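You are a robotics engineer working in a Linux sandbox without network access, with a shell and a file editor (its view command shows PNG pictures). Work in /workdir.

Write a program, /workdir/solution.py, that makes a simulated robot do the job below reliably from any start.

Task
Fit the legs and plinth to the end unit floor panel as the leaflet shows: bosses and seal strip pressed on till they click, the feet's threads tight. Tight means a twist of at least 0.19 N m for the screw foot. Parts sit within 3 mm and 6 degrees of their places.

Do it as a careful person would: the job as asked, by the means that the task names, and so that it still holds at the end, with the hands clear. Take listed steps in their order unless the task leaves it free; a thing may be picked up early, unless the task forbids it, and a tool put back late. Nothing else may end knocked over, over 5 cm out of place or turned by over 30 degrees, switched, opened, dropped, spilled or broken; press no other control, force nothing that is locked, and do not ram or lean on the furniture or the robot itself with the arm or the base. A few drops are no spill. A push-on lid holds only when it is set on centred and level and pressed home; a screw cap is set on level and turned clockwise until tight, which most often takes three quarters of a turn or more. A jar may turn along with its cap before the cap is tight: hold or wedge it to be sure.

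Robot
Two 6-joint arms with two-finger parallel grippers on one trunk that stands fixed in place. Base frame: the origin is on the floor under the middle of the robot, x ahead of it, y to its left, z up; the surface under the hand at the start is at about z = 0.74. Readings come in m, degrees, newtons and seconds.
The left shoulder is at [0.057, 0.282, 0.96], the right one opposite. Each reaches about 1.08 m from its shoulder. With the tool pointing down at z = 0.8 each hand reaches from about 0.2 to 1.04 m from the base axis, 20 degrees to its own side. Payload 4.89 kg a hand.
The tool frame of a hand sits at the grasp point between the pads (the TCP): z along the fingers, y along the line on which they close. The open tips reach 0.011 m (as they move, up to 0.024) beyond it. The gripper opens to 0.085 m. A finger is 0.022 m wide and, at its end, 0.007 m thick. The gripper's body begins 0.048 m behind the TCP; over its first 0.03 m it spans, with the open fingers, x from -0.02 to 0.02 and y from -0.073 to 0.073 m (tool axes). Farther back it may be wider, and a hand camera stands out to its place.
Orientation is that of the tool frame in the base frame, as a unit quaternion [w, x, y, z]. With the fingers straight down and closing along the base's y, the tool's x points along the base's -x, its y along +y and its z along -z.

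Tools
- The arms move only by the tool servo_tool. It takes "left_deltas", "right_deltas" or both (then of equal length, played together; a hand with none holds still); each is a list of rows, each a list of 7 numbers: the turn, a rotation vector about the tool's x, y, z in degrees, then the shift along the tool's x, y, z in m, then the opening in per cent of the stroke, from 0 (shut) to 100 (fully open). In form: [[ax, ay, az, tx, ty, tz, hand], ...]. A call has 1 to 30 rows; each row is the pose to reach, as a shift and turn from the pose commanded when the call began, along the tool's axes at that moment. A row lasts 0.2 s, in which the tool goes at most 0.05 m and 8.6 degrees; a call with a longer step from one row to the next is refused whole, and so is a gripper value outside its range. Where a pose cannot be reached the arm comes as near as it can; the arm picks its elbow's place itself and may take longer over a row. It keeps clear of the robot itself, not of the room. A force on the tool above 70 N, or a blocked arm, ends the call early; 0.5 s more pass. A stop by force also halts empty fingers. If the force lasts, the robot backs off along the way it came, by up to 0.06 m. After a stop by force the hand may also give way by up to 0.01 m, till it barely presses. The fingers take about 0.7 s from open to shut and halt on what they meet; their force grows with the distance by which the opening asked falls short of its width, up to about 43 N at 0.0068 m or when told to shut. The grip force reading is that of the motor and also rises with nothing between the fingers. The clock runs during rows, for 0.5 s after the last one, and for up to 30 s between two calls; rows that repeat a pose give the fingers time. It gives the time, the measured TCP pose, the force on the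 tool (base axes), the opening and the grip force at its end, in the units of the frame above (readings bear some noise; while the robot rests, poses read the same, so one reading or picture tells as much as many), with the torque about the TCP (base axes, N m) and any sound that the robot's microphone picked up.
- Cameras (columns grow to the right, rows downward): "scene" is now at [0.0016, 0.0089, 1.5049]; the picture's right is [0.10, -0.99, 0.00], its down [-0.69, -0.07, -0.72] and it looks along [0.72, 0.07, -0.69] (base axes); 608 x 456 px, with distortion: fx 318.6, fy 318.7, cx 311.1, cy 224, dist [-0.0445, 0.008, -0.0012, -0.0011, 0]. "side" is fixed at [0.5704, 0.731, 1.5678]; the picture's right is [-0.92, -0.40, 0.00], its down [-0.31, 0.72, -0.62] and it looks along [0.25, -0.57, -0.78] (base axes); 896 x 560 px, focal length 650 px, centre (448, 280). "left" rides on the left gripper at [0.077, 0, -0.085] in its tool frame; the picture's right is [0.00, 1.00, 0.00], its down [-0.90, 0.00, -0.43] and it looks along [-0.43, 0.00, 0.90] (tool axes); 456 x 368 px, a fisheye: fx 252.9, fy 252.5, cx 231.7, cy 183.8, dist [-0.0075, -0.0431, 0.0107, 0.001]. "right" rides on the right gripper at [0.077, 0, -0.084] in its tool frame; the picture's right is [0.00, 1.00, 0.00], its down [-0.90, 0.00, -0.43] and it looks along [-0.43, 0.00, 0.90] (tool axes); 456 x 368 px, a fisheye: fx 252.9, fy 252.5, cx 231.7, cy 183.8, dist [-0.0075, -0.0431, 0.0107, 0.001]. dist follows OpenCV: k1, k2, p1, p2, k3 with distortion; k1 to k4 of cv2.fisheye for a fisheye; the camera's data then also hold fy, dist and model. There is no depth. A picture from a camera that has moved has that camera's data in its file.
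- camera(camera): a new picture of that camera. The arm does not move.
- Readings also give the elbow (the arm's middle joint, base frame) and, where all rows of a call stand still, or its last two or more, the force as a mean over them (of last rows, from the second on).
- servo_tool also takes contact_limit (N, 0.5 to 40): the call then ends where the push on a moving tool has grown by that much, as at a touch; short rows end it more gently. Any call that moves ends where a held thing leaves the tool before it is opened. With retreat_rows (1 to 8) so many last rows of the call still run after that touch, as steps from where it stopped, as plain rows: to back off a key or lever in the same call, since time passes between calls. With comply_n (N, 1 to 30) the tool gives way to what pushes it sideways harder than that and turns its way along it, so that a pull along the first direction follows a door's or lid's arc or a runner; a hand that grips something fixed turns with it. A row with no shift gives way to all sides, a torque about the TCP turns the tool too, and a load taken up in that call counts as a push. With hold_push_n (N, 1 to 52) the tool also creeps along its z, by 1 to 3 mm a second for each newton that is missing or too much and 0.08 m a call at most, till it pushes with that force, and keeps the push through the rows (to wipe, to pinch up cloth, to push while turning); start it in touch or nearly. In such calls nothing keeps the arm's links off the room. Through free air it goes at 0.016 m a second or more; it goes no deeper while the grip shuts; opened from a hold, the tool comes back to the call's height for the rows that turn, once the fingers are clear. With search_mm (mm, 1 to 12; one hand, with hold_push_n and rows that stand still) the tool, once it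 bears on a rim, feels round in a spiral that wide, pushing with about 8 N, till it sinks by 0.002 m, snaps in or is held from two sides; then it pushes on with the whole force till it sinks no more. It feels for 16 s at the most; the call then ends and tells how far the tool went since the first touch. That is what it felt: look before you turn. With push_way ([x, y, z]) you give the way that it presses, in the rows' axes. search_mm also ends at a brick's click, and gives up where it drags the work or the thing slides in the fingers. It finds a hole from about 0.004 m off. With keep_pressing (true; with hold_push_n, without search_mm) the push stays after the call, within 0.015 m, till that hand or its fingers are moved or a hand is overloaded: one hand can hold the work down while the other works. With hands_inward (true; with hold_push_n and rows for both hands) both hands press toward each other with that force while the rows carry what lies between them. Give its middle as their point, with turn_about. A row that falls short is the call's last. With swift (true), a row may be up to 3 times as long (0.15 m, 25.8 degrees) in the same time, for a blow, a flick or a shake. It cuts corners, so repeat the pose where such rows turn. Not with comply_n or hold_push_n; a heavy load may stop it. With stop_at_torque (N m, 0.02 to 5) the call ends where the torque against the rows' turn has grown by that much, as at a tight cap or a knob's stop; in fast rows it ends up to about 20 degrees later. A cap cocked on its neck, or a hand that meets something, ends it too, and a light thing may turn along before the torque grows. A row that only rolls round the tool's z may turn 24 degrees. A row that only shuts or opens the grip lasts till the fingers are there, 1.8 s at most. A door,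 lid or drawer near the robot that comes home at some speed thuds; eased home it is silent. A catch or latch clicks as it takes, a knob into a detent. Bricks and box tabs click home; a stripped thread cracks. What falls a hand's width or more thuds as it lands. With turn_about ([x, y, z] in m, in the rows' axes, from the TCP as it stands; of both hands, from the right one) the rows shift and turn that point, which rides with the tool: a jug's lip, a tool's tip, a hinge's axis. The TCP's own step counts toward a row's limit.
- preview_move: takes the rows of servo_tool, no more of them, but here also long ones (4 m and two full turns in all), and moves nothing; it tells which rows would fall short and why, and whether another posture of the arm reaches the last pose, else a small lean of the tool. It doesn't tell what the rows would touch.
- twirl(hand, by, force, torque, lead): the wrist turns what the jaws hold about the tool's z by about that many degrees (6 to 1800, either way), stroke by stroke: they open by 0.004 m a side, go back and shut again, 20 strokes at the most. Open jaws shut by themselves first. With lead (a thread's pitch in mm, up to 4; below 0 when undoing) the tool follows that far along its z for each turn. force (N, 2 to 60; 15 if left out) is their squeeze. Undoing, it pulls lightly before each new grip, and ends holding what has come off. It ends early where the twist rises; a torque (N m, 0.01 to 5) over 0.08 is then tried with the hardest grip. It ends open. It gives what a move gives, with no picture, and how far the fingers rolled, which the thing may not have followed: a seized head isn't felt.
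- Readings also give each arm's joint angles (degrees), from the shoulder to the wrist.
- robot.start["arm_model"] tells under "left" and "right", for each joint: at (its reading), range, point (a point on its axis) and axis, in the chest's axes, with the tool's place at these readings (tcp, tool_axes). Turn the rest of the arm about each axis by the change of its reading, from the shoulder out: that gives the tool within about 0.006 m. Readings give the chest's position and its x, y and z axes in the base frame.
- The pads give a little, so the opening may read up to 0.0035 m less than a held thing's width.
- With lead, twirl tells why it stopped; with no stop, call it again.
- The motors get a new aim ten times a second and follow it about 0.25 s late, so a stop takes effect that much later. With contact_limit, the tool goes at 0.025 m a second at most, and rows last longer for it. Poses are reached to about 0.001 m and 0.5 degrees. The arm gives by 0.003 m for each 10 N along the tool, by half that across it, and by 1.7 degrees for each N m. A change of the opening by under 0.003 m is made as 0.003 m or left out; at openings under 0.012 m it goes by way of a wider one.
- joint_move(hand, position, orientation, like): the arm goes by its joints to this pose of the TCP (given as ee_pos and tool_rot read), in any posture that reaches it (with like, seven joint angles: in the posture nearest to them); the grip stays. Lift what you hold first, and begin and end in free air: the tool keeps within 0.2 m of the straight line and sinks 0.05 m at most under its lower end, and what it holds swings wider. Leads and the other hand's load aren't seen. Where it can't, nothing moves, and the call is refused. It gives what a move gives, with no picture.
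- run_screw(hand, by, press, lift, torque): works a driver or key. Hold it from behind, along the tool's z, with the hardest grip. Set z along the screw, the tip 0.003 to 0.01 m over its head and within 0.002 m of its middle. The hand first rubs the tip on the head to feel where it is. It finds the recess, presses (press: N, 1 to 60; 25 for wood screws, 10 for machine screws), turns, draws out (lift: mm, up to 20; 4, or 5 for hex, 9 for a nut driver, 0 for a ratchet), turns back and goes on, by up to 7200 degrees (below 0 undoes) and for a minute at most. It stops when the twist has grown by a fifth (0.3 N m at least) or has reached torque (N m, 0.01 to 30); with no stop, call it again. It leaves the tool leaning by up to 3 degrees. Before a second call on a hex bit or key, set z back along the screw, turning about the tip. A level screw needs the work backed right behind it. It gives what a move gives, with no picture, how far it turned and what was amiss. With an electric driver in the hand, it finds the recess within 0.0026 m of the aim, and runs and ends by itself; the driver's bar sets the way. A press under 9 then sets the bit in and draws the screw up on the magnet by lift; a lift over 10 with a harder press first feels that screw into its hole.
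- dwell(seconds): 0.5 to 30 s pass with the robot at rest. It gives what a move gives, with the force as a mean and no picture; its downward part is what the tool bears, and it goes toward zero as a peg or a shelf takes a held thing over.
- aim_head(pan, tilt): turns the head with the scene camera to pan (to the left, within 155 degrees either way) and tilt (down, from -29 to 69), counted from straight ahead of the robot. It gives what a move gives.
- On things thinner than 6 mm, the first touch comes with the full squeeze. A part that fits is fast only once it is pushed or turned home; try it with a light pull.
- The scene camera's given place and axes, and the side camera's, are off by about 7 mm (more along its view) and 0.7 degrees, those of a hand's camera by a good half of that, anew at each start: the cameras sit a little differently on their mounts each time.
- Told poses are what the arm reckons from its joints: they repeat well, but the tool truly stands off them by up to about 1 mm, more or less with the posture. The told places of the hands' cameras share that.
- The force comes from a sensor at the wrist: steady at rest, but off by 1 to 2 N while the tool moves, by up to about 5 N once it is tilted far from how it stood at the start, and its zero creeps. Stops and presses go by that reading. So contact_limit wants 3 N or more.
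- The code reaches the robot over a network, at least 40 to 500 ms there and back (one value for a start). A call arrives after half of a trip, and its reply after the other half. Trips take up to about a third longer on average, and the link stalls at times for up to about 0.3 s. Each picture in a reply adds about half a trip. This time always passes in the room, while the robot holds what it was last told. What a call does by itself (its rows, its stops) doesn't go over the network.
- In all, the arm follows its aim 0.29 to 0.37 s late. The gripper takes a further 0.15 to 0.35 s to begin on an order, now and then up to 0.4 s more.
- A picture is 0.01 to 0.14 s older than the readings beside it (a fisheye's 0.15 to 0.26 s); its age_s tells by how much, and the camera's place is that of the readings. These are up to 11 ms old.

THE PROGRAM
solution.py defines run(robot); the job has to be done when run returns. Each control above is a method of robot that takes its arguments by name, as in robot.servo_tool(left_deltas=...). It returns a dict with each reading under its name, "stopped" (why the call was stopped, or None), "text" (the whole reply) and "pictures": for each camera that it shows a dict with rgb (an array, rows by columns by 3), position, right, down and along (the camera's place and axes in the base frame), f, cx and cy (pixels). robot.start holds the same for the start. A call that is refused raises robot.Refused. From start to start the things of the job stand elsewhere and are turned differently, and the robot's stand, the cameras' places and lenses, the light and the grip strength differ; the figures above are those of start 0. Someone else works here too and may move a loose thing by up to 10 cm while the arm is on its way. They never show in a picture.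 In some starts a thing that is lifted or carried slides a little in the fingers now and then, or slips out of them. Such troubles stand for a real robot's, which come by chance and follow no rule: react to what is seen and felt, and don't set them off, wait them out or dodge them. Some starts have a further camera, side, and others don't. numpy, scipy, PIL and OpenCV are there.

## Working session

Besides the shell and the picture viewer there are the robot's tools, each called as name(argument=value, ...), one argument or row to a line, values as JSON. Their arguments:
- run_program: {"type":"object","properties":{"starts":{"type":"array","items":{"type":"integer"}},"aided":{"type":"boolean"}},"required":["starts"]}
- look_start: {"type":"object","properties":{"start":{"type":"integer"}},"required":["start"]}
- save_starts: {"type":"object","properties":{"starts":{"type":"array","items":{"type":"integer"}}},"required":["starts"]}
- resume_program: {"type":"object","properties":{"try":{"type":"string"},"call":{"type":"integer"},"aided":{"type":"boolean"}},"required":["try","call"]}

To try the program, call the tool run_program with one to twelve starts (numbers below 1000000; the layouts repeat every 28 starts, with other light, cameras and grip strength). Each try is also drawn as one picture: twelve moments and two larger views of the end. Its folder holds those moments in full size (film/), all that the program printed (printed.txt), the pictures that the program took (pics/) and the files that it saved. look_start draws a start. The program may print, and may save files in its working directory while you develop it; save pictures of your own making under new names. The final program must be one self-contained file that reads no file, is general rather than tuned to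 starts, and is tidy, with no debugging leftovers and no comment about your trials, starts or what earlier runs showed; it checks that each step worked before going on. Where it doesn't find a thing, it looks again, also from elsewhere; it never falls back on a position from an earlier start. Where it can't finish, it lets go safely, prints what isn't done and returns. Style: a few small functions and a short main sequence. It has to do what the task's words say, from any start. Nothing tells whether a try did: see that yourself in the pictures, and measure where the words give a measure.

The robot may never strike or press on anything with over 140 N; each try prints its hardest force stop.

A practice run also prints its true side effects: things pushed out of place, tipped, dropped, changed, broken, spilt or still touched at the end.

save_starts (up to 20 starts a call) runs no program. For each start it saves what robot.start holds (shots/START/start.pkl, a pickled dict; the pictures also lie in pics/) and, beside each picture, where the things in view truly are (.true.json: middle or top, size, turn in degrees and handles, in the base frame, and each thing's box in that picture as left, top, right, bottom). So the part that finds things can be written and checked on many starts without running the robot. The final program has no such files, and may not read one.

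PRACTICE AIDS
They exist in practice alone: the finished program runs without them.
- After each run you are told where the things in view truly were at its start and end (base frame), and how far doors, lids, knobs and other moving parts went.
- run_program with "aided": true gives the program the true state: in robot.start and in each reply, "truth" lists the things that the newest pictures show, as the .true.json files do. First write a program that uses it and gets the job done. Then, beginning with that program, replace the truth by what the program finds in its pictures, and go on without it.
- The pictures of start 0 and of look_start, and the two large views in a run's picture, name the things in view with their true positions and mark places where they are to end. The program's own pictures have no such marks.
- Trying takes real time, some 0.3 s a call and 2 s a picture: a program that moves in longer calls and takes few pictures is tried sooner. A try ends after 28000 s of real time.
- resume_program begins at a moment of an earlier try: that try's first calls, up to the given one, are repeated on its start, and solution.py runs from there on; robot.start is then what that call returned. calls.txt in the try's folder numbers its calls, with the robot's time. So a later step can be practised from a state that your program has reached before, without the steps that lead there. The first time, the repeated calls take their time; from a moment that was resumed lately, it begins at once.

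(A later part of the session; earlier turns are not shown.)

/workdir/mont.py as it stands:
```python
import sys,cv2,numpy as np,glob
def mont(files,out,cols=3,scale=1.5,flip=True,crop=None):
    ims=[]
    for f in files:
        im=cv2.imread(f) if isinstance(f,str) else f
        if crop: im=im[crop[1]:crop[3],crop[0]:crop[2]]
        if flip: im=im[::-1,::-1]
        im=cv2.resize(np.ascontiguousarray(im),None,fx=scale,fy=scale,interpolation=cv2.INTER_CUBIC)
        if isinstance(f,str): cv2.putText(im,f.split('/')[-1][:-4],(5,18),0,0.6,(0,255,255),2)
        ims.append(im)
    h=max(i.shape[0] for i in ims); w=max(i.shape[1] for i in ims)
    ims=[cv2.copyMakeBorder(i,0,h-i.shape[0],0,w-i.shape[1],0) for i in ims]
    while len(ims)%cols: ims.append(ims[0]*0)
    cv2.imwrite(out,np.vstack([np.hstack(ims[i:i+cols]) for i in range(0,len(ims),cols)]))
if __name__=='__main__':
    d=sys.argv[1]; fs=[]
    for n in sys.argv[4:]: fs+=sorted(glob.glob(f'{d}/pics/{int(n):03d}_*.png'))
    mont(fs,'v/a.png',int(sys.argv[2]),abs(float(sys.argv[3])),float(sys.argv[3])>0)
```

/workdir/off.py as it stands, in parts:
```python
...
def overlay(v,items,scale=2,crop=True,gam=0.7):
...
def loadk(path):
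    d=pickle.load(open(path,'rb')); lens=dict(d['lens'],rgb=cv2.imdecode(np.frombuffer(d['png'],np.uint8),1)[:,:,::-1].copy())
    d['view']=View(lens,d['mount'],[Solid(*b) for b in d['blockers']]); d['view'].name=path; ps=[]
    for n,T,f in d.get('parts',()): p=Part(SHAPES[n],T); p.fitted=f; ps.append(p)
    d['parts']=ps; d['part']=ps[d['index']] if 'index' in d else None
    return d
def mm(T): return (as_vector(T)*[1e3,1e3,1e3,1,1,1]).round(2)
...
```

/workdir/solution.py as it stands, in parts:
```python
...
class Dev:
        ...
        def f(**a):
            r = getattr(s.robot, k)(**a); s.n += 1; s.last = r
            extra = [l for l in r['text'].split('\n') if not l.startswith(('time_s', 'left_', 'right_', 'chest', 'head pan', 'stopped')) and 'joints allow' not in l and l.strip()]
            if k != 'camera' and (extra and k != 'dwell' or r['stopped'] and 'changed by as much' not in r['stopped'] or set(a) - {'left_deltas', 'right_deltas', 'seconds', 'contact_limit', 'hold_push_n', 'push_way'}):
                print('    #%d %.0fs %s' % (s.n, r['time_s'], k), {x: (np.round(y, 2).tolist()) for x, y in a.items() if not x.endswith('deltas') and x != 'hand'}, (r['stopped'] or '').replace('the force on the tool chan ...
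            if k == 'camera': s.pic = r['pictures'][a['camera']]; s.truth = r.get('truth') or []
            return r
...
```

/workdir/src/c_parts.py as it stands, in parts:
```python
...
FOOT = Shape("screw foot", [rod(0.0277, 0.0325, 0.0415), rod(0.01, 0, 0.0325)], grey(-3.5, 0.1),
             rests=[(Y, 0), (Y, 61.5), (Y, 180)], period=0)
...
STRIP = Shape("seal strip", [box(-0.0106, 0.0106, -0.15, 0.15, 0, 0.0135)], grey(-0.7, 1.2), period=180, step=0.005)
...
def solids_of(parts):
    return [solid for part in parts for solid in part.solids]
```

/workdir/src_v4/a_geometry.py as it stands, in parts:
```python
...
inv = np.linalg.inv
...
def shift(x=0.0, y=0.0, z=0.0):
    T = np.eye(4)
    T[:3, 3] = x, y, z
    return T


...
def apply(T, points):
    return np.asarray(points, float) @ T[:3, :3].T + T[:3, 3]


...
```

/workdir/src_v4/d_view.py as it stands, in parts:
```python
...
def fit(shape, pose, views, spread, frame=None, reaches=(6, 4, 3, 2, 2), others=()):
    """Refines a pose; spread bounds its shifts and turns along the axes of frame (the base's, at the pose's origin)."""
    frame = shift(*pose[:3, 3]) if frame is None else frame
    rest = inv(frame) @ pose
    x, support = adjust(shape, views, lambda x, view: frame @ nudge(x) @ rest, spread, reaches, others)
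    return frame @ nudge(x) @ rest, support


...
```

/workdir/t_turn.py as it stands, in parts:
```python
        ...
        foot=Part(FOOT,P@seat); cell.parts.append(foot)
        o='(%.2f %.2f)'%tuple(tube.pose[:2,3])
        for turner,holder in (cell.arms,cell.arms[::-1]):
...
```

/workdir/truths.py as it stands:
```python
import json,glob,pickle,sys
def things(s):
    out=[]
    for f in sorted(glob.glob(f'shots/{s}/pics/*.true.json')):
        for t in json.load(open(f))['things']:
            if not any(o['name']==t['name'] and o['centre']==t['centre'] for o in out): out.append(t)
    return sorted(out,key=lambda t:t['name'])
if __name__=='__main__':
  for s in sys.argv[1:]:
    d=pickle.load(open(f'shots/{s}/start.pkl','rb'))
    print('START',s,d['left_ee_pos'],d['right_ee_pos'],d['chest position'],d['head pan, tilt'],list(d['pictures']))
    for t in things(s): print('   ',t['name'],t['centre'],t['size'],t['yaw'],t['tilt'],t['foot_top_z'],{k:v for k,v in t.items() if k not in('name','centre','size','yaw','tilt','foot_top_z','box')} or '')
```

View /workdir/runs/027_start8/film.png

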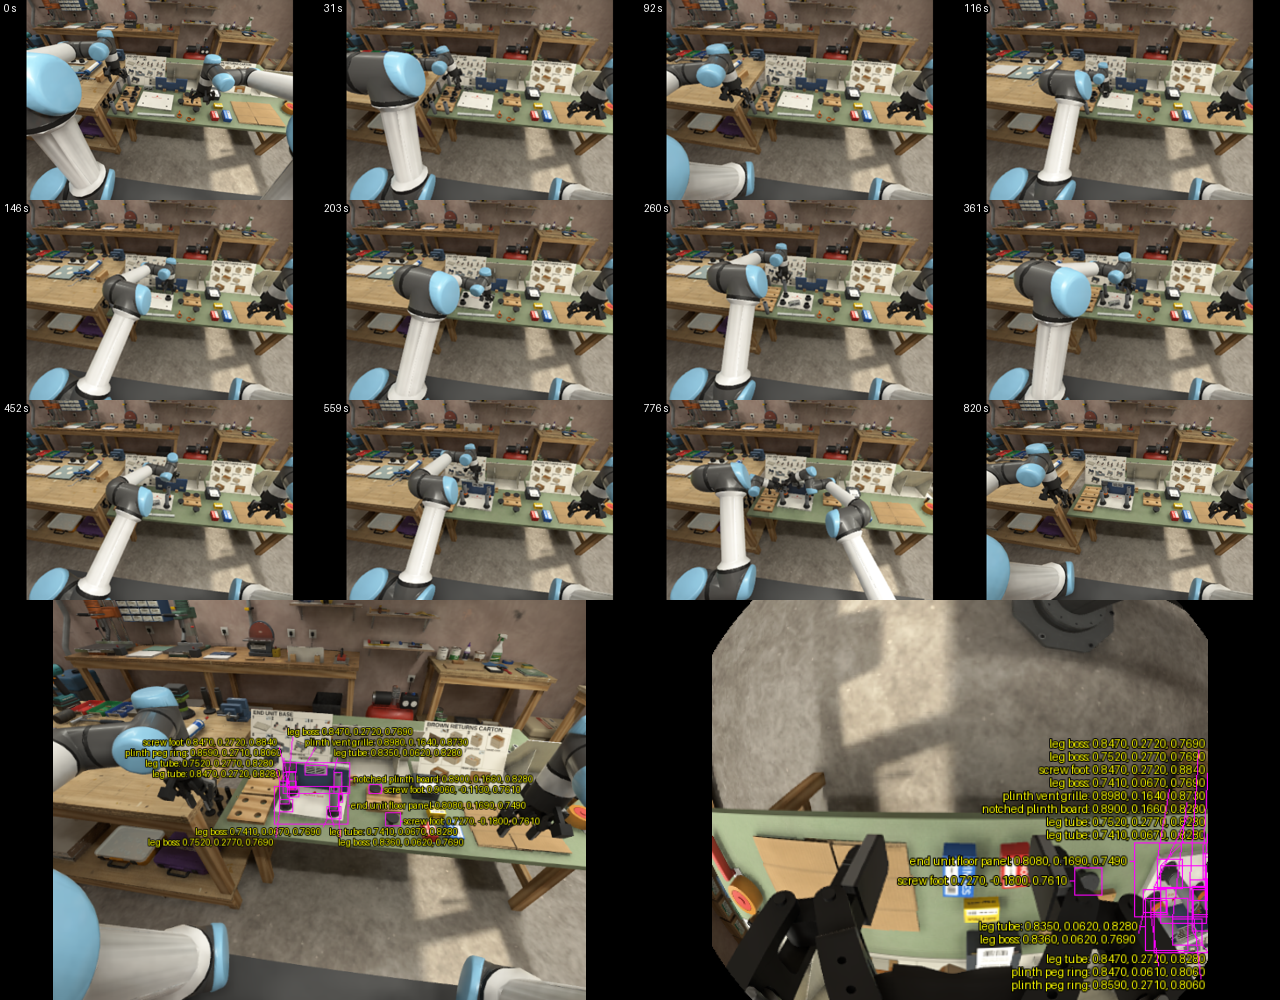

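```bash
cd /workdir && for r in 020 021 022 023 024 025; do echo == $r; grep -i "foot" runs/${r}_start2/printed.txt | cut -c1-230 | awk 'NR<=7 || NR%6==0' | head -22; done; python3 - <<'EOF'
from truths import things
import json,glob
for n in (2,8,0,7):
    print(n,[(t['name'],t['size']) for t in things(n) if 'foot' in t['name'] or 'tube' in t['name']][::3])
print(things(8)[0])
EOF
```

```text
== 020
k2 reach screw foot right cost 0.0 score 0.70 moved [-0.0773  0.6258 -0.1058 -0.0004  0.0007  0.0066] at [ 0.7474 -0.2643  0.7395]
== saved foot in call 439 t 847.1
== 021
== 022
== 023
== 024
== 025
2 [('leg tube', [0.033, 0.033, 0.13]), ('leg tube', [0.033, 0.033, 0.13]), ('screw foot', [0.056, 0.055, 0.042])]
8 [('leg tube', [0.033, 0.033, 0.13]), ('leg tube', [0.033, 0.033, 0.13]), ('screw foot', [0.056, 0.055, 0.042])]
0 [('leg tube', [0.033, 0.033, 0.13]), ('leg tube', [0.033, 0.033, 0.13]), ('screw foot', [0.056, 0.055, 0.042])]
7 [('leg tube', [0.033, 0.033, 0.13]), ('leg tube', [0.033, 0.033, 0.13]), ('screw foot', [0.056, 0.055, 0.042])]
{'name': 'end unit floor panel', 'centre': [0.809, 0.169, 0.749], 'size': [0.3, 0.199, 0.018], 'yaw': -93.0, 'tilt': 0, 'foot_top_z': [0.74, 0.758], 'box': [53, 163, 198, 262]}
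```

```bash
cd /workdir && for r in 020 021 023 025; do echo == $r; cut -c1-200 runs/${r}_start2/printed.txt | awk 'NR<=14 || NR%5==0' | head -34; done
```

```text
== 020
    #412 800s servo_tool {'contact_limit': 4} stopped in row 2 (right hand): TOUCH 
    flat -0.3 [-0.55  0.19  5.02 -0.05  0.1   0.22] F [ 0.2  0.7 -0.5] T [-0.08  0.1   0.02]
    #413 803s servo_tool {'hold_push_n': 6, 'push_way': [0.16, 0.02, 0.99]}  
    push 6 [-0.71  0.16  4.04  0.51  0.51  0.1 ] F [-1.8  0.   5.9] T [0.2  0.37 0.02]
    #414 805s servo_tool {'hold_push_n': 12, 'push_way': [0.17, 0.02, 0.99]}  
    push 12 [-0.51  0.16  3.84  0.51  0.51  0.1 ] F [-1.5  0.1 12. ] T [0.19 0.47 0.04]
    #415 808s servo_tool {'hold_push_n': 18, 'push_way': [0.17, 0.02, 0.99]}  heard: snap
    push 18 [-0.17  0.05  2.57  0.27  0.27  0.08] F [-2.7 -0.7 17.5] T [0.41 0.4  0.05]
    #416 809s servo_tool {'hold_push_n': 1, 'push_way': [0.17, 0.02, 0.99]}  
    relaxed [-0.17  0.05  2.67  0.27  0.27  0.08] F [ 0.  -0.1  2.7] T [ 0.13  0.13 -0.03]
    dragged [-0.58 -3.05  2.47  0.27  0.11  0.07] F [0.  2.8 2.7] T [ 0.02  0.01 -0.02]
      true plinth peg ring [0.845, -0.155, 0.806] yaw -90.0 tilt 0
      true plinth peg ring [0.846, 0.054, 0.806] yaw -90.0 tilt 0
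      true notched plinth board [0.881, -0.05, 0.828] yaw -90.0 tilt 0
      true plinth vent grille [0.889, -0.05, 0.873] yaw -90.0 tilt 0
k2 reach screw foot right cost 0.0 score 0.70 moved [-0.0773  0.6258 -0.1058 -0.0004  0.0007  0.0066] at [ 0.7474 -0.2643  0.7395]
  assembly 0.74 [ 0.99  1.3  -0.88  0.02 -0.01  0.02]
   push [-0.71  0.12 12.79] F [-0.8 -0.2  4.2] T [-0.01  0.25  0.02] w 0.0557
== saved foot in call 439 t 847.1
== 021
roll -4.84
    #440 866s twirl {'by': 180, 'force': 20, 'torque': 0.25, 'lead': 2.0}  fingers rolled: 180.0 / strokes: 3
381, 0.0554, 0.9203]
right_tool_rot: [0.024, -0.264, 0.964, -0.002]
right_contact_force: [0.0, 0.1, -0.5]
right_mean force: [-0.06, -0.15, -0.44]
right_torque: [-0.01, 0.0, 0.02]
right_gripper_width: 0.0679
right_gripper_force: 0.0
right_joint angles: [25.9, 49.3, 0.0, 52.4, 104.5, 90.7, -4.8]
right_elbow: [0.3469, -0.2732, 1.237]
chest position: [0.0001, -0.0002, 0.9599]
chest axes: [[1.0, 0.0, 0.0], [0.0, 1.0, 0.0], [0.0, 0.0, 1.0]]
head pan, tilt: [-1.1, 34.5]
fingers rolled: 180.0
    #443 886s twirl {'by': 180, 'force': 20, 'torque': 0.25, 'lead': 2.0}  fingers rolled: 180.0 / strokes: 3
    #446 906s twirl {'by': 180, 'force': 20, 'torque': 0.25, 'lead': 2.0}  fingers rolled: 180.0 / strokes: 3
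    #449 915s twirl {'by': 180, 'force': 20, 'torque': 0.25, 'lead': 2.0} it has come off its thread and is still held heard: pop / fingers rolled: 160.0 / strokes: 2
== 023
   grip z [-0.05  0.51 50.18] [ 0.  -0.1 -0.1] [0.   0.04 0.  ] roll -139.89 0.0552
    #445 992s servo_tool {'hold_push_n': 40, 'push_way': [-0.0, 0.0, 1.0]}  
   pushed z [ 1.35  0.61 49.68] [-3.6 -3.3 40.3] [-0.26  0.29 -0.01] roll -139.83 0.0552
    #446 994s servo_tool {'hold_push_n': 40, 'stop_at_torque': 0.33}  
   15 z [ 1.15  0.61 49.48] [-3.6 -3.6 40.3] [-0.24  0.15  0.04] roll -124.75 0.0552
      true [('tube', [0.74, 0.056, 0.828], -137.0, 1), ('boss', [0.739, 0.055, 0.768], -150.0, 0)]
    #448 996s servo_tool {'hold_push_n': 40, 'stop_at_torque': 0.33}  
   30 z [ 1.15  0.41 48.88] [-4.2 -3.5 40.6] [-0.35  0.26  0.03] roll -109.79 0.0552
      true [('tube', [0.74, 0.056, 0.828], -137.0, 1), ('boss', [0.739, 0.055, 0.768], -150.0, 0)]
    #450 999s servo_tool {'hold_push_n': 40, 'stop_at_torque': 0.33}  
   45 z [ 1.05  0.61 48.78] [-5.  -3.4 40.6] [-0.24  0.26  0.03] roll -94.87 0.0552
      true [('tube', [0.74, 0.056, 0.828], -138.0, 1), ('boss', [0.739, 0.055, 0.768], -150.0, 0)]
    #452 1001s servo_tool {'hold_push_n': 40, 'stop_at_torque': 0.33}  
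   60 z [ 0.85  0.71 48.48] [-3.2 -1.5 38.2] [-0.05  0.3   0.04] roll -79.74 0.0552
      true [('tube', [0.74, 0.056, 0.828], -138.0, 1), ('boss', [0.739, 0.055, 0.768], -150.0, 0)]
   90 z [ 1.35  0.91 48.08] [-2.6 -1.3 38.6] [-0.02  0.17  0.03] roll -49.87 0.0552
    #460 1010s servo_tool {'hold_push_n': 40, 'stop_at_torque': 0.33}  
      true [('tube', [0.74, 0.056, 0.828], -142.0, 1), ('boss', [0.739, 0.055, 0.768], -150.0, 0)]
   165 z [ 2.15  0.81 47.28] [-1.3 -0.6  3.2] [-0.04  0.11  0.  ] roll 21.65 0.0552
   open z [ 1.75  0.61 46.28] [0.2 0.  0.1] [ 0.01  0.06 -0.01] roll 21.67 0.0703
== 025
   grip z [-0.25  0.31 46.68] [ 0.  -2.5  2.5] [-0.33  0.03 -0.01] roll -138.16 0.0552
    #444 1036s servo_tool {'hold_push_n': 20, 'push_way': [-0.0, -0.01, 1.0]}  
   pushed z [ 0.05  0.11 46.38] [-1.7 -3.  20.6] [-0.39  0.24  0.02] roll -138.32 0.0552
    #445 1037s servo_tool {'hold_push_n': 20, 'stop_at_torque': 0.1} stopped in row 3 (right hand): the torque grew by the amount asked; the commanded pose is now the measured one 
   F20 lim 0.10 STOP z [-0.15  0.51 46.68] [ 0.2 -0.5  1.5] [-0.04 -0.01  0.  ] roll -137.31 0.0552
      true [('tube', [0.74, 0.056, 0.828], 1.0, 0), ('boss', [0.739, 0.055, 0.768], -154.0, 0)]
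    #447 1040s servo_tool {'hold_push_n': 20, 'push_way': [-0.0, -0.01, 1.0]}  
   pushed z [ 0.25  0.51 46.38] [-2.  -1.6 20.2] [-0.19  0.23  0.  ] roll -137.3 0.0552
    #448 1043s servo_tool {'hold_push_n': 20, 'stop_at_torque': 0.15} stopped in row 6 (right hand): the torque grew by the amount asked; the commanded pose is now the measured one 
   F20 lim 0.15 STOP z [ 0.25  0.71 46.68] [ 0.1 -0.5  1.2] [ 0.   -0.01  0.  ] roll -130.13 0.0552
      true [('tube', [0.74, 0.056, 0.828], -6.0, 0), ('boss', [0.739, 0.055, 0.768], -154.0, 0)]
    #450 1046s servo_tool {'hold_push_n': 20, 'push_way': [-0.01, -0.01, 1.0]}  
   pushed z [ 0.55  0.81 46.38] [-2.2 -1.8 18.8] [-0.09  0.18  0.01] roll -130.27 0.0552
    #451 1051s servo_tool {'hold_push_n': 20, 'stop_at_torque': 0.2}  
   F20 lim 0.20  z [ 0.35  1.11 46.38] [-2.5 -1.2 20.7] [-0.16  0.29  0.03] roll -110.49 0.0552
   F40 lim 0.10 STOP z [ 1.45  1.41 46.18] [-1.5 -0.9  4.1] [0.   0.18 0.  ] roll -109.94 0.0552
   F40 lim 0.15 STOP z [ 2.15  1.21 45.98] [-2.  -0.6  4.1] [-0.06  0.16 -0.01] roll -109.1 0.0552
   F40 lim 0.20 STOP z [ 2.55  1.41 45.78] [-1.  -0.8  3.3] [-0.07  0.14  0.02] roll -107.66 0.0552
   F40 lim 0.25 STOP z [ 2.85  1.81 45.68] [-1.2 -0.2  4.2] [-0.13  0.11  0.01] roll -100.77 0.0552
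   F40 lim 0.30 STOP z [ 3.15  1.51 45.48] [-0.7 -0.5  3.5] [-0.16  0.12 -0.01] roll -90.71 0.0552
   F40 lim 0.40  z [ 2.75  2.21 44.78] [-6.8 -2.2 40.3] [-0.17  0.56  0.11] roll -71.06 0.0552
   F50 lim 0.10 STOP z [ 4.45  2.91 32.88] [-0.3 -0.5  1.7] [ 0.02  0.08 -0.02] roll -70.53 0.0552
   F50 lim 0.15 STOP z [ 4.55  3.31 16.08] [-2.  -0.7  4.5] [-0.11  0.22 -0.02] roll -69.44 0.0588
   F50 lim 0.20 STOP z [ 4.25  3.51 15.68] [-2.  -0.6  3.7] [-0.13  0.17 -0.02] roll -67.91 0.0588
   F50 lim 0.25 STOP z [ 4.35  4.21 15.48] [-2.2 -0.2  2.6] [-0.13  0.06 -0.03] roll -65.35 0.0583
   F50 lim 0.30 STOP z [ 4.75  4.31 15.28] [-1.1 -0.5  2.7] [-0.03  0.16  0.  ] roll -63.45 0.0583
   F50 lim 0.40 STOP z [ 4.95  4.01 14.68] [-1.7 -1.2  2.2] [-0.05  0.03 -0.01] roll -53.45 0.0583
```

```bash
cd /workdir && export OMP_NUM_THREADS=1 && cat > t_foot.py <<'EOF'
from off import *
ims=[]
for k in (17,18):
    d=loadk(glob.glob('runs/027_start8/k%03d_*.pkl'%k)[0]); v=d['view']; f=[p for p in d['parts'] if p.shape is FOOT and p.fitted][0]
    T=d['pose']@inv(d['parts'][0].pose)@f.pose; print(mm(inv(d['pose'])@T))
    p,s=fit(FOOT,T,[v],[.001,.001,.003,.5,.5,.01],others=solids_of(p for p in d['parts'] if p is not f)); print(s,mm(inv(d['pose'])@p))
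    ims.append(overlay(v,[(FOOT,p)],scale=2,crop=False,gam=0.5))
cv2.imwrite('v/a.png',np.hstack(ims))
EOF
python3 t_foot.py; python3 - <<'EOF'
import cv2,glob
fs=sorted(glob.glob('/workdir/runs/027_start8/pics/*.png'))[-8:]; print(fs)
EOF
```

```text
[ 33.5 105.  105.3   0.    0.   -0. ]
0.8079102012277936 [ 33.71 104.84 105.17   0.15   0.06  -0.  ]
[ 33.5 105.  105.3  -0.    0.    0. ]
0.6992347140671001 [ 33.38 104.94 105.05   0.43   0.03  -0.  ]
['/workdir/runs/027_start8/pics/443_left.png', '/workdir/runs/027_start8/pics/452_left.png', '/workdir/runs/027_start8/pics/461_left.png', '/workdir/runs/027_start8/pics/466_left.png', '/workdir/runs/027_start8/pics/472_right.png', '/workdir/runs/027_start8/pics/476_right.png', '/workdir/runs/027_start8/pics/508_right.png', '/workdir/runs/027_start8/pics/510_right.png']
```

View /workdir/v/a.png

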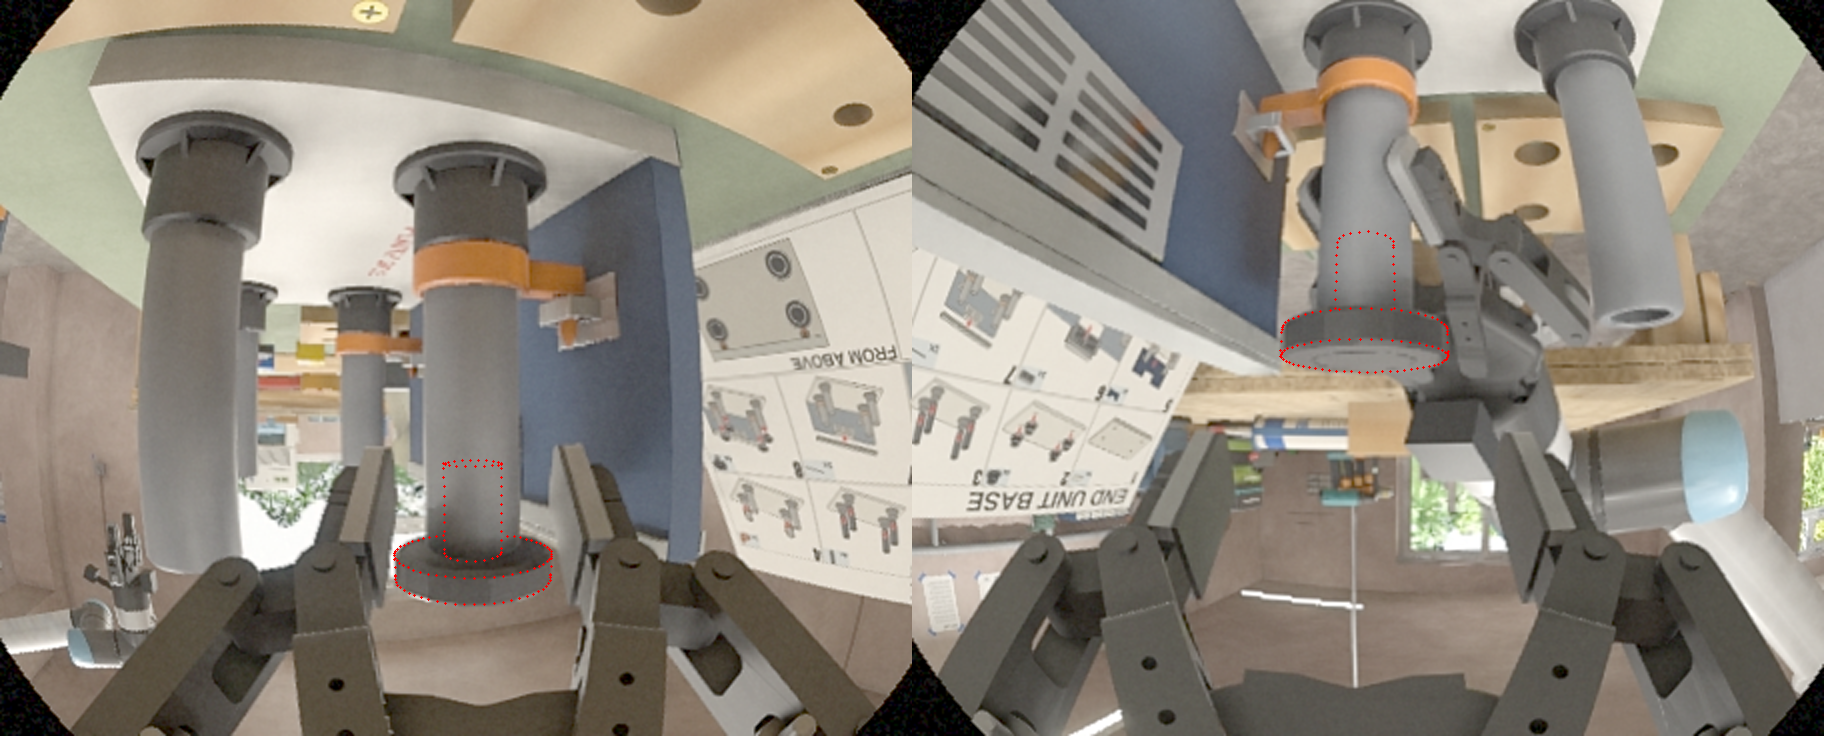

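```bash
cd /workdir && export OMP_NUM_THREADS=1 && python3 - <<'EOF'
from off import *
d=loadk(glob.glob('runs/027_start8/k017_*.pkl')[0]); im=np.asarray(d['view'].lens['rgb'])[:,:,::-1]
a=cv2.resize((255*(im[240:320,185:290]/255.)**0.45).astype(np.uint8)[::-1,::-1],None,fx=7,fy=7,interpolation=cv2.INTER_CUBIC)
d=loadk(glob.glob('runs/027_start8/k012_*.pkl')[0]); 
fs=sorted(glob.glob('runs/027_start8/pics/*.png'))
im=cv2.imread('runs/027_start8/pics/510_right.png'); b=cv2.resize((255*(im/255.)**0.5).astype(np.uint8)[::-1,::-1],(694,560))
cv2.imwrite('v/a.png',np.hstack([a,b]))
EOF
```

```text
(no output)
```

View /workdir/v/a.png

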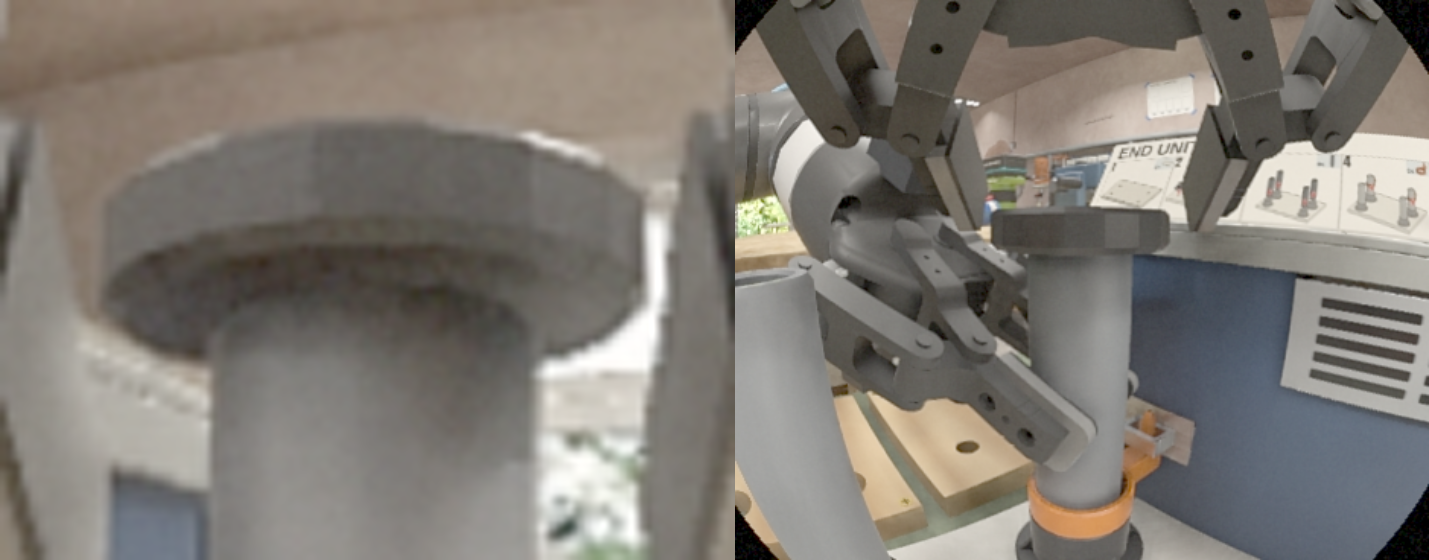

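```bash
cd /workdir && export OMP_NUM_THREADS=1 && cat > t_slide.py <<'EOF'
from off import *
import time
rng=np.random.default_rng(1)
def held_fit(shape,pose,view,tool):
    pitch=0.03 if shape is STRIP else 5
    p,s=fit(shape,pose,[view],[0.004,0.0005,0.0001,1,pitch,1],tool,(8,6,4,3,2,2))
    return p,s
def free_fit(shape,pose,view,tool):
    return fit(shape,pose,[view],[0.005,0.0005,0.005,1,5,1],tool,(10,8,6,4,3,2,2))
for f in sorted(glob.glob('runs/02[67]_start*/k*_held.pkl')):
    d=loadk(f); sh=d['part'].shape; v=d['view']; tool=d['tool']
    if int(f.split('/k')[1][:3])>56: continue
    p,s=held_fit(sh,d['nominal'],v,tool); q,t=free_fit(sh,p,v,tool)
    def rel(a): 
        c=shift(*apply(inv(tool)@p,sh.middle)); return mm(inv(c)@inv(tool)@a@inv(p)@tool@c)[[0,2,4]].round(1)
    o=[]
    for dz in (-0.003,-0.006,-0.012):
        n=tool@shift(z=dz)@inv(tool)@p
        a,sa=held_fit(sh,n,v,tool); b,sb=free_fit(sh,n,v,tool); o.append('%.2f %s %.2f %s'%(sa,rel(a),sb,rel(b)))
    print(f[8:21],sh.name[-5:],'%.2f %.2f'%(s,t),rel(q),'|',' | '.join(o).replace('  ',' '))
EOF
python3 t_slide.py | sed 's/  */ /g' | awk 'NR%2==1'
```

```text
_start0/k002_ boss 0.74 0.75 [-0.3 0.4 -0.1] | 0.58 [ 0.8 -3. -1.9] 0.75 [-0.3 0.3 -0.1] | 0.50 [ 1.6 -6. 0.4] 0.45 [ 2.5 -7.7 5.5] | 0.41 [ 4.2 -12. 3.8] 0.46 [ 2.6 -7.9 5.5]
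_start0/k010_ boss 0.77 0.75 [-0.1 0.1 -0. ] | 0.57 [ 1. -3. -1.9] 0.76 [-0.1 0.1 -0. ] | 0.53 [ 2.1 -6.1 -3.6] 0.68 [-0.4 0.7 3.7] | 0.38 [ 4.2 -12. 3.7] 0.41 [ 2.8 -8.1 5.4]
_start0/k018_ strip 0.83 0.88 [-0.2 -0.6 0.4] | 0.86 [ 4.4 -3. 0. ] 0.89 [ 0.4 -1.1 0.4] | 0.74 [ 8.5 -6. 0. ] 0.88 [ 1.3 -1.6 0.3] | 0.40 [ 2.6 -12. 0. ] 0.87 [ 3. -2.2 0.1]
_start0/k024_ tube 0.80 0.81 [-0.1 0.2 0.1] | 0.65 [ 1.4 -3. -0.6] 0.80 [-0. 0. 0.] | 0.68 [ 0.5 -6. 1.1] 0.71 [-0. -4.9 1.3] | 0.52 [ 2.2 -12. 0.9] 0.62 [ 0.1 -9.3 2.2]
_start0/k032_ tube 0.70 0.74 [-0.6 0.9 0.3] | 0.63 [ 1.5 -3. -0.7] 0.74 [-0.5 0.8 0.3] | 0.59 [ 0.2 -6. 1.2] 0.64 [-0.7 -3.8 1.6] | 0.52 [ 2.9 -12. 0.2] 0.58 [ 1.1 -8. 0.8]
_start0/k040_ ring 0.67 0.69 [ 0.3 -0.4 0.2] | 0.52 [ 1.6 -2.2 6.8] 0.68 [-6.8 7. 2.2] | 0.49 [ 2.9 -5. 8.5] 0.68 [-6.7 6.8 2.2] | 0.34 [ 0.7 -12.6 -4.9] 0.36 [ -0.7 -10.6 -3.9]
_start0/k048_ rille 0.69 0.69 [-0.1 0.2 -0. ] | 0.63 [-0.6 -2.4 -1.4] 0.67 [-0.2 0.4 -0.1] | 0.55 [-2.4 -4. -4.4] 0.67 [-0.2 0.4 -0.1] | 0.46 [ -1.6 -10. -4.3] 0.54 [-1.9 -5.6 -4. ]
_start0/k051_ rille 0.69 0.71 [ 0.7 -1.3 0. ] | 0.67 [ 2.3 -2.7 0.6] 0.65 [ 1.9 -5.2 -1.5] | 0.64 [ 2.5 -6.9 -2. ] 0.64 [ 2. -5.4 -1.5] | 0.54 [ 4.5 -8.9 7.8] 0.68 [ 1.6 -3.6 3. ]
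_start8/k002_ boss 0.74 0.74 [ 0.2 -0.2 -0.1] | 0.64 [ 1.2 -3. -1.8] 0.74 [ 0.2 -0.2 -0.1] | 0.55 [ 1.2 -6. 4.2] 0.53 [ 1.9 -8.3 2.2] | 0.53 [ 1.9 -12. -1.4] 0.54 [ 7.5 -17.6 -0.4]
_start8/k010_ boss 0.75 0.77 [-0.4 0.5 0. ] | 0.63 [ 1.1 -3. -1.9] 0.77 [-0.3 0.4 0. ] | 0.55 [ 1.2 -6. 3.8] 0.52 [ 3.2 -7.7 4.8] | 0.48 [ 2. -12. -2.3] 0.49 [ 8.2 -18. -0.2]
_start8/k018_ rille 0.74 0.74 [ 0. -0. 0.] | 0.59 [ 0.3 -2.9 -1.6] 0.74 [ 0. -0.1 0. ] | 0.53 [ 1.1 -5.8 -2.3] 0.74 [ 0. -0.1 0. ] | 0.50 [ -3.4 -11.8 -2.4] 0.51 [-2.3 -8. 1.7]
_start8/k024_ tube 0.83 0.84 [-0. 0. 0.] | 0.68 [ 1.5 -3. -0.8] 0.84 [-0. -0. -0.] | 0.73 [ 0.8 -6. 0.8] 0.72 [ 0.4 -5.2 1. ] | 0.58 [ 1.7 -12. 1.6] 0.72 [ 0.7 -5.8 0.8]
_start8/k032_ tube 0.79 0.79 [-0.2 0.4 0.2] | 0.71 [ 0.5 -3. 0. ] 0.79 [-0.2 0.3 0.1] | 0.67 [ 1. -6. 0.1] 0.71 [ 0.2 -4.3 0.6] | 0.58 [ 0.8 -12.3 1.7] 0.62 [ -0.8 -10.1 2.9]
_start8/k040_ ring 0.58 0.81 [ 3.3 -2.8 6.2] | 0.78 [ 2.7 -2.2 5.8] 0.81 [ 3.3 -2.8 6.2] | 0.40 [ 0.9 -5.9 0.6] 0.42 [ 2. -3.2 5.6] | 0.38 [ -0.8 -12.2 -1. ] 0.38 [ -1.6 -10.8 4. ]
_start8/k048_ rille 0.76 0.80 [-0.5 1.1 -0.6] | 0.67 [ 0.6 -3. -1.6] 0.80 [-0.5 1.1 -0.6] | 0.71 [ 1.5 -6. -2.4] 0.71 [ 1.2 -5. -2.2] | 0.54 [ -1.8 -12. -1.3] 0.55 [ -1.9 -12.4 -1.3]
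_start8/k054_ strip 0.90 0.90 [ 1. 0.2 -0.3] | 0.77 [ 5.1 -3. 0. ] 0.90 [ 1.4 0. -0.3] | 0.61 [ 4.2 -6. 0. ] 0.91 [ 1.9 -0.1 -0.3] | 0.50 [ 1.8 -12. 0. ] 0.65 [-0.8 -9.5 -1.9]
_start8/k003_ strip 0.87 0.92 [ 0.9 -0.6 0.7] | 0.87 [ 8. -3. 0.] 0.92 [ 1.2 -0.7 0.7] | 0.62 [ 7.8 -6. 0. ] 0.92 [ 1.5 -0.9 0.7] | 0.53 [ 1.9 -12. -0. ] 0.72 [ 0.6 -8.4 0.6]
```

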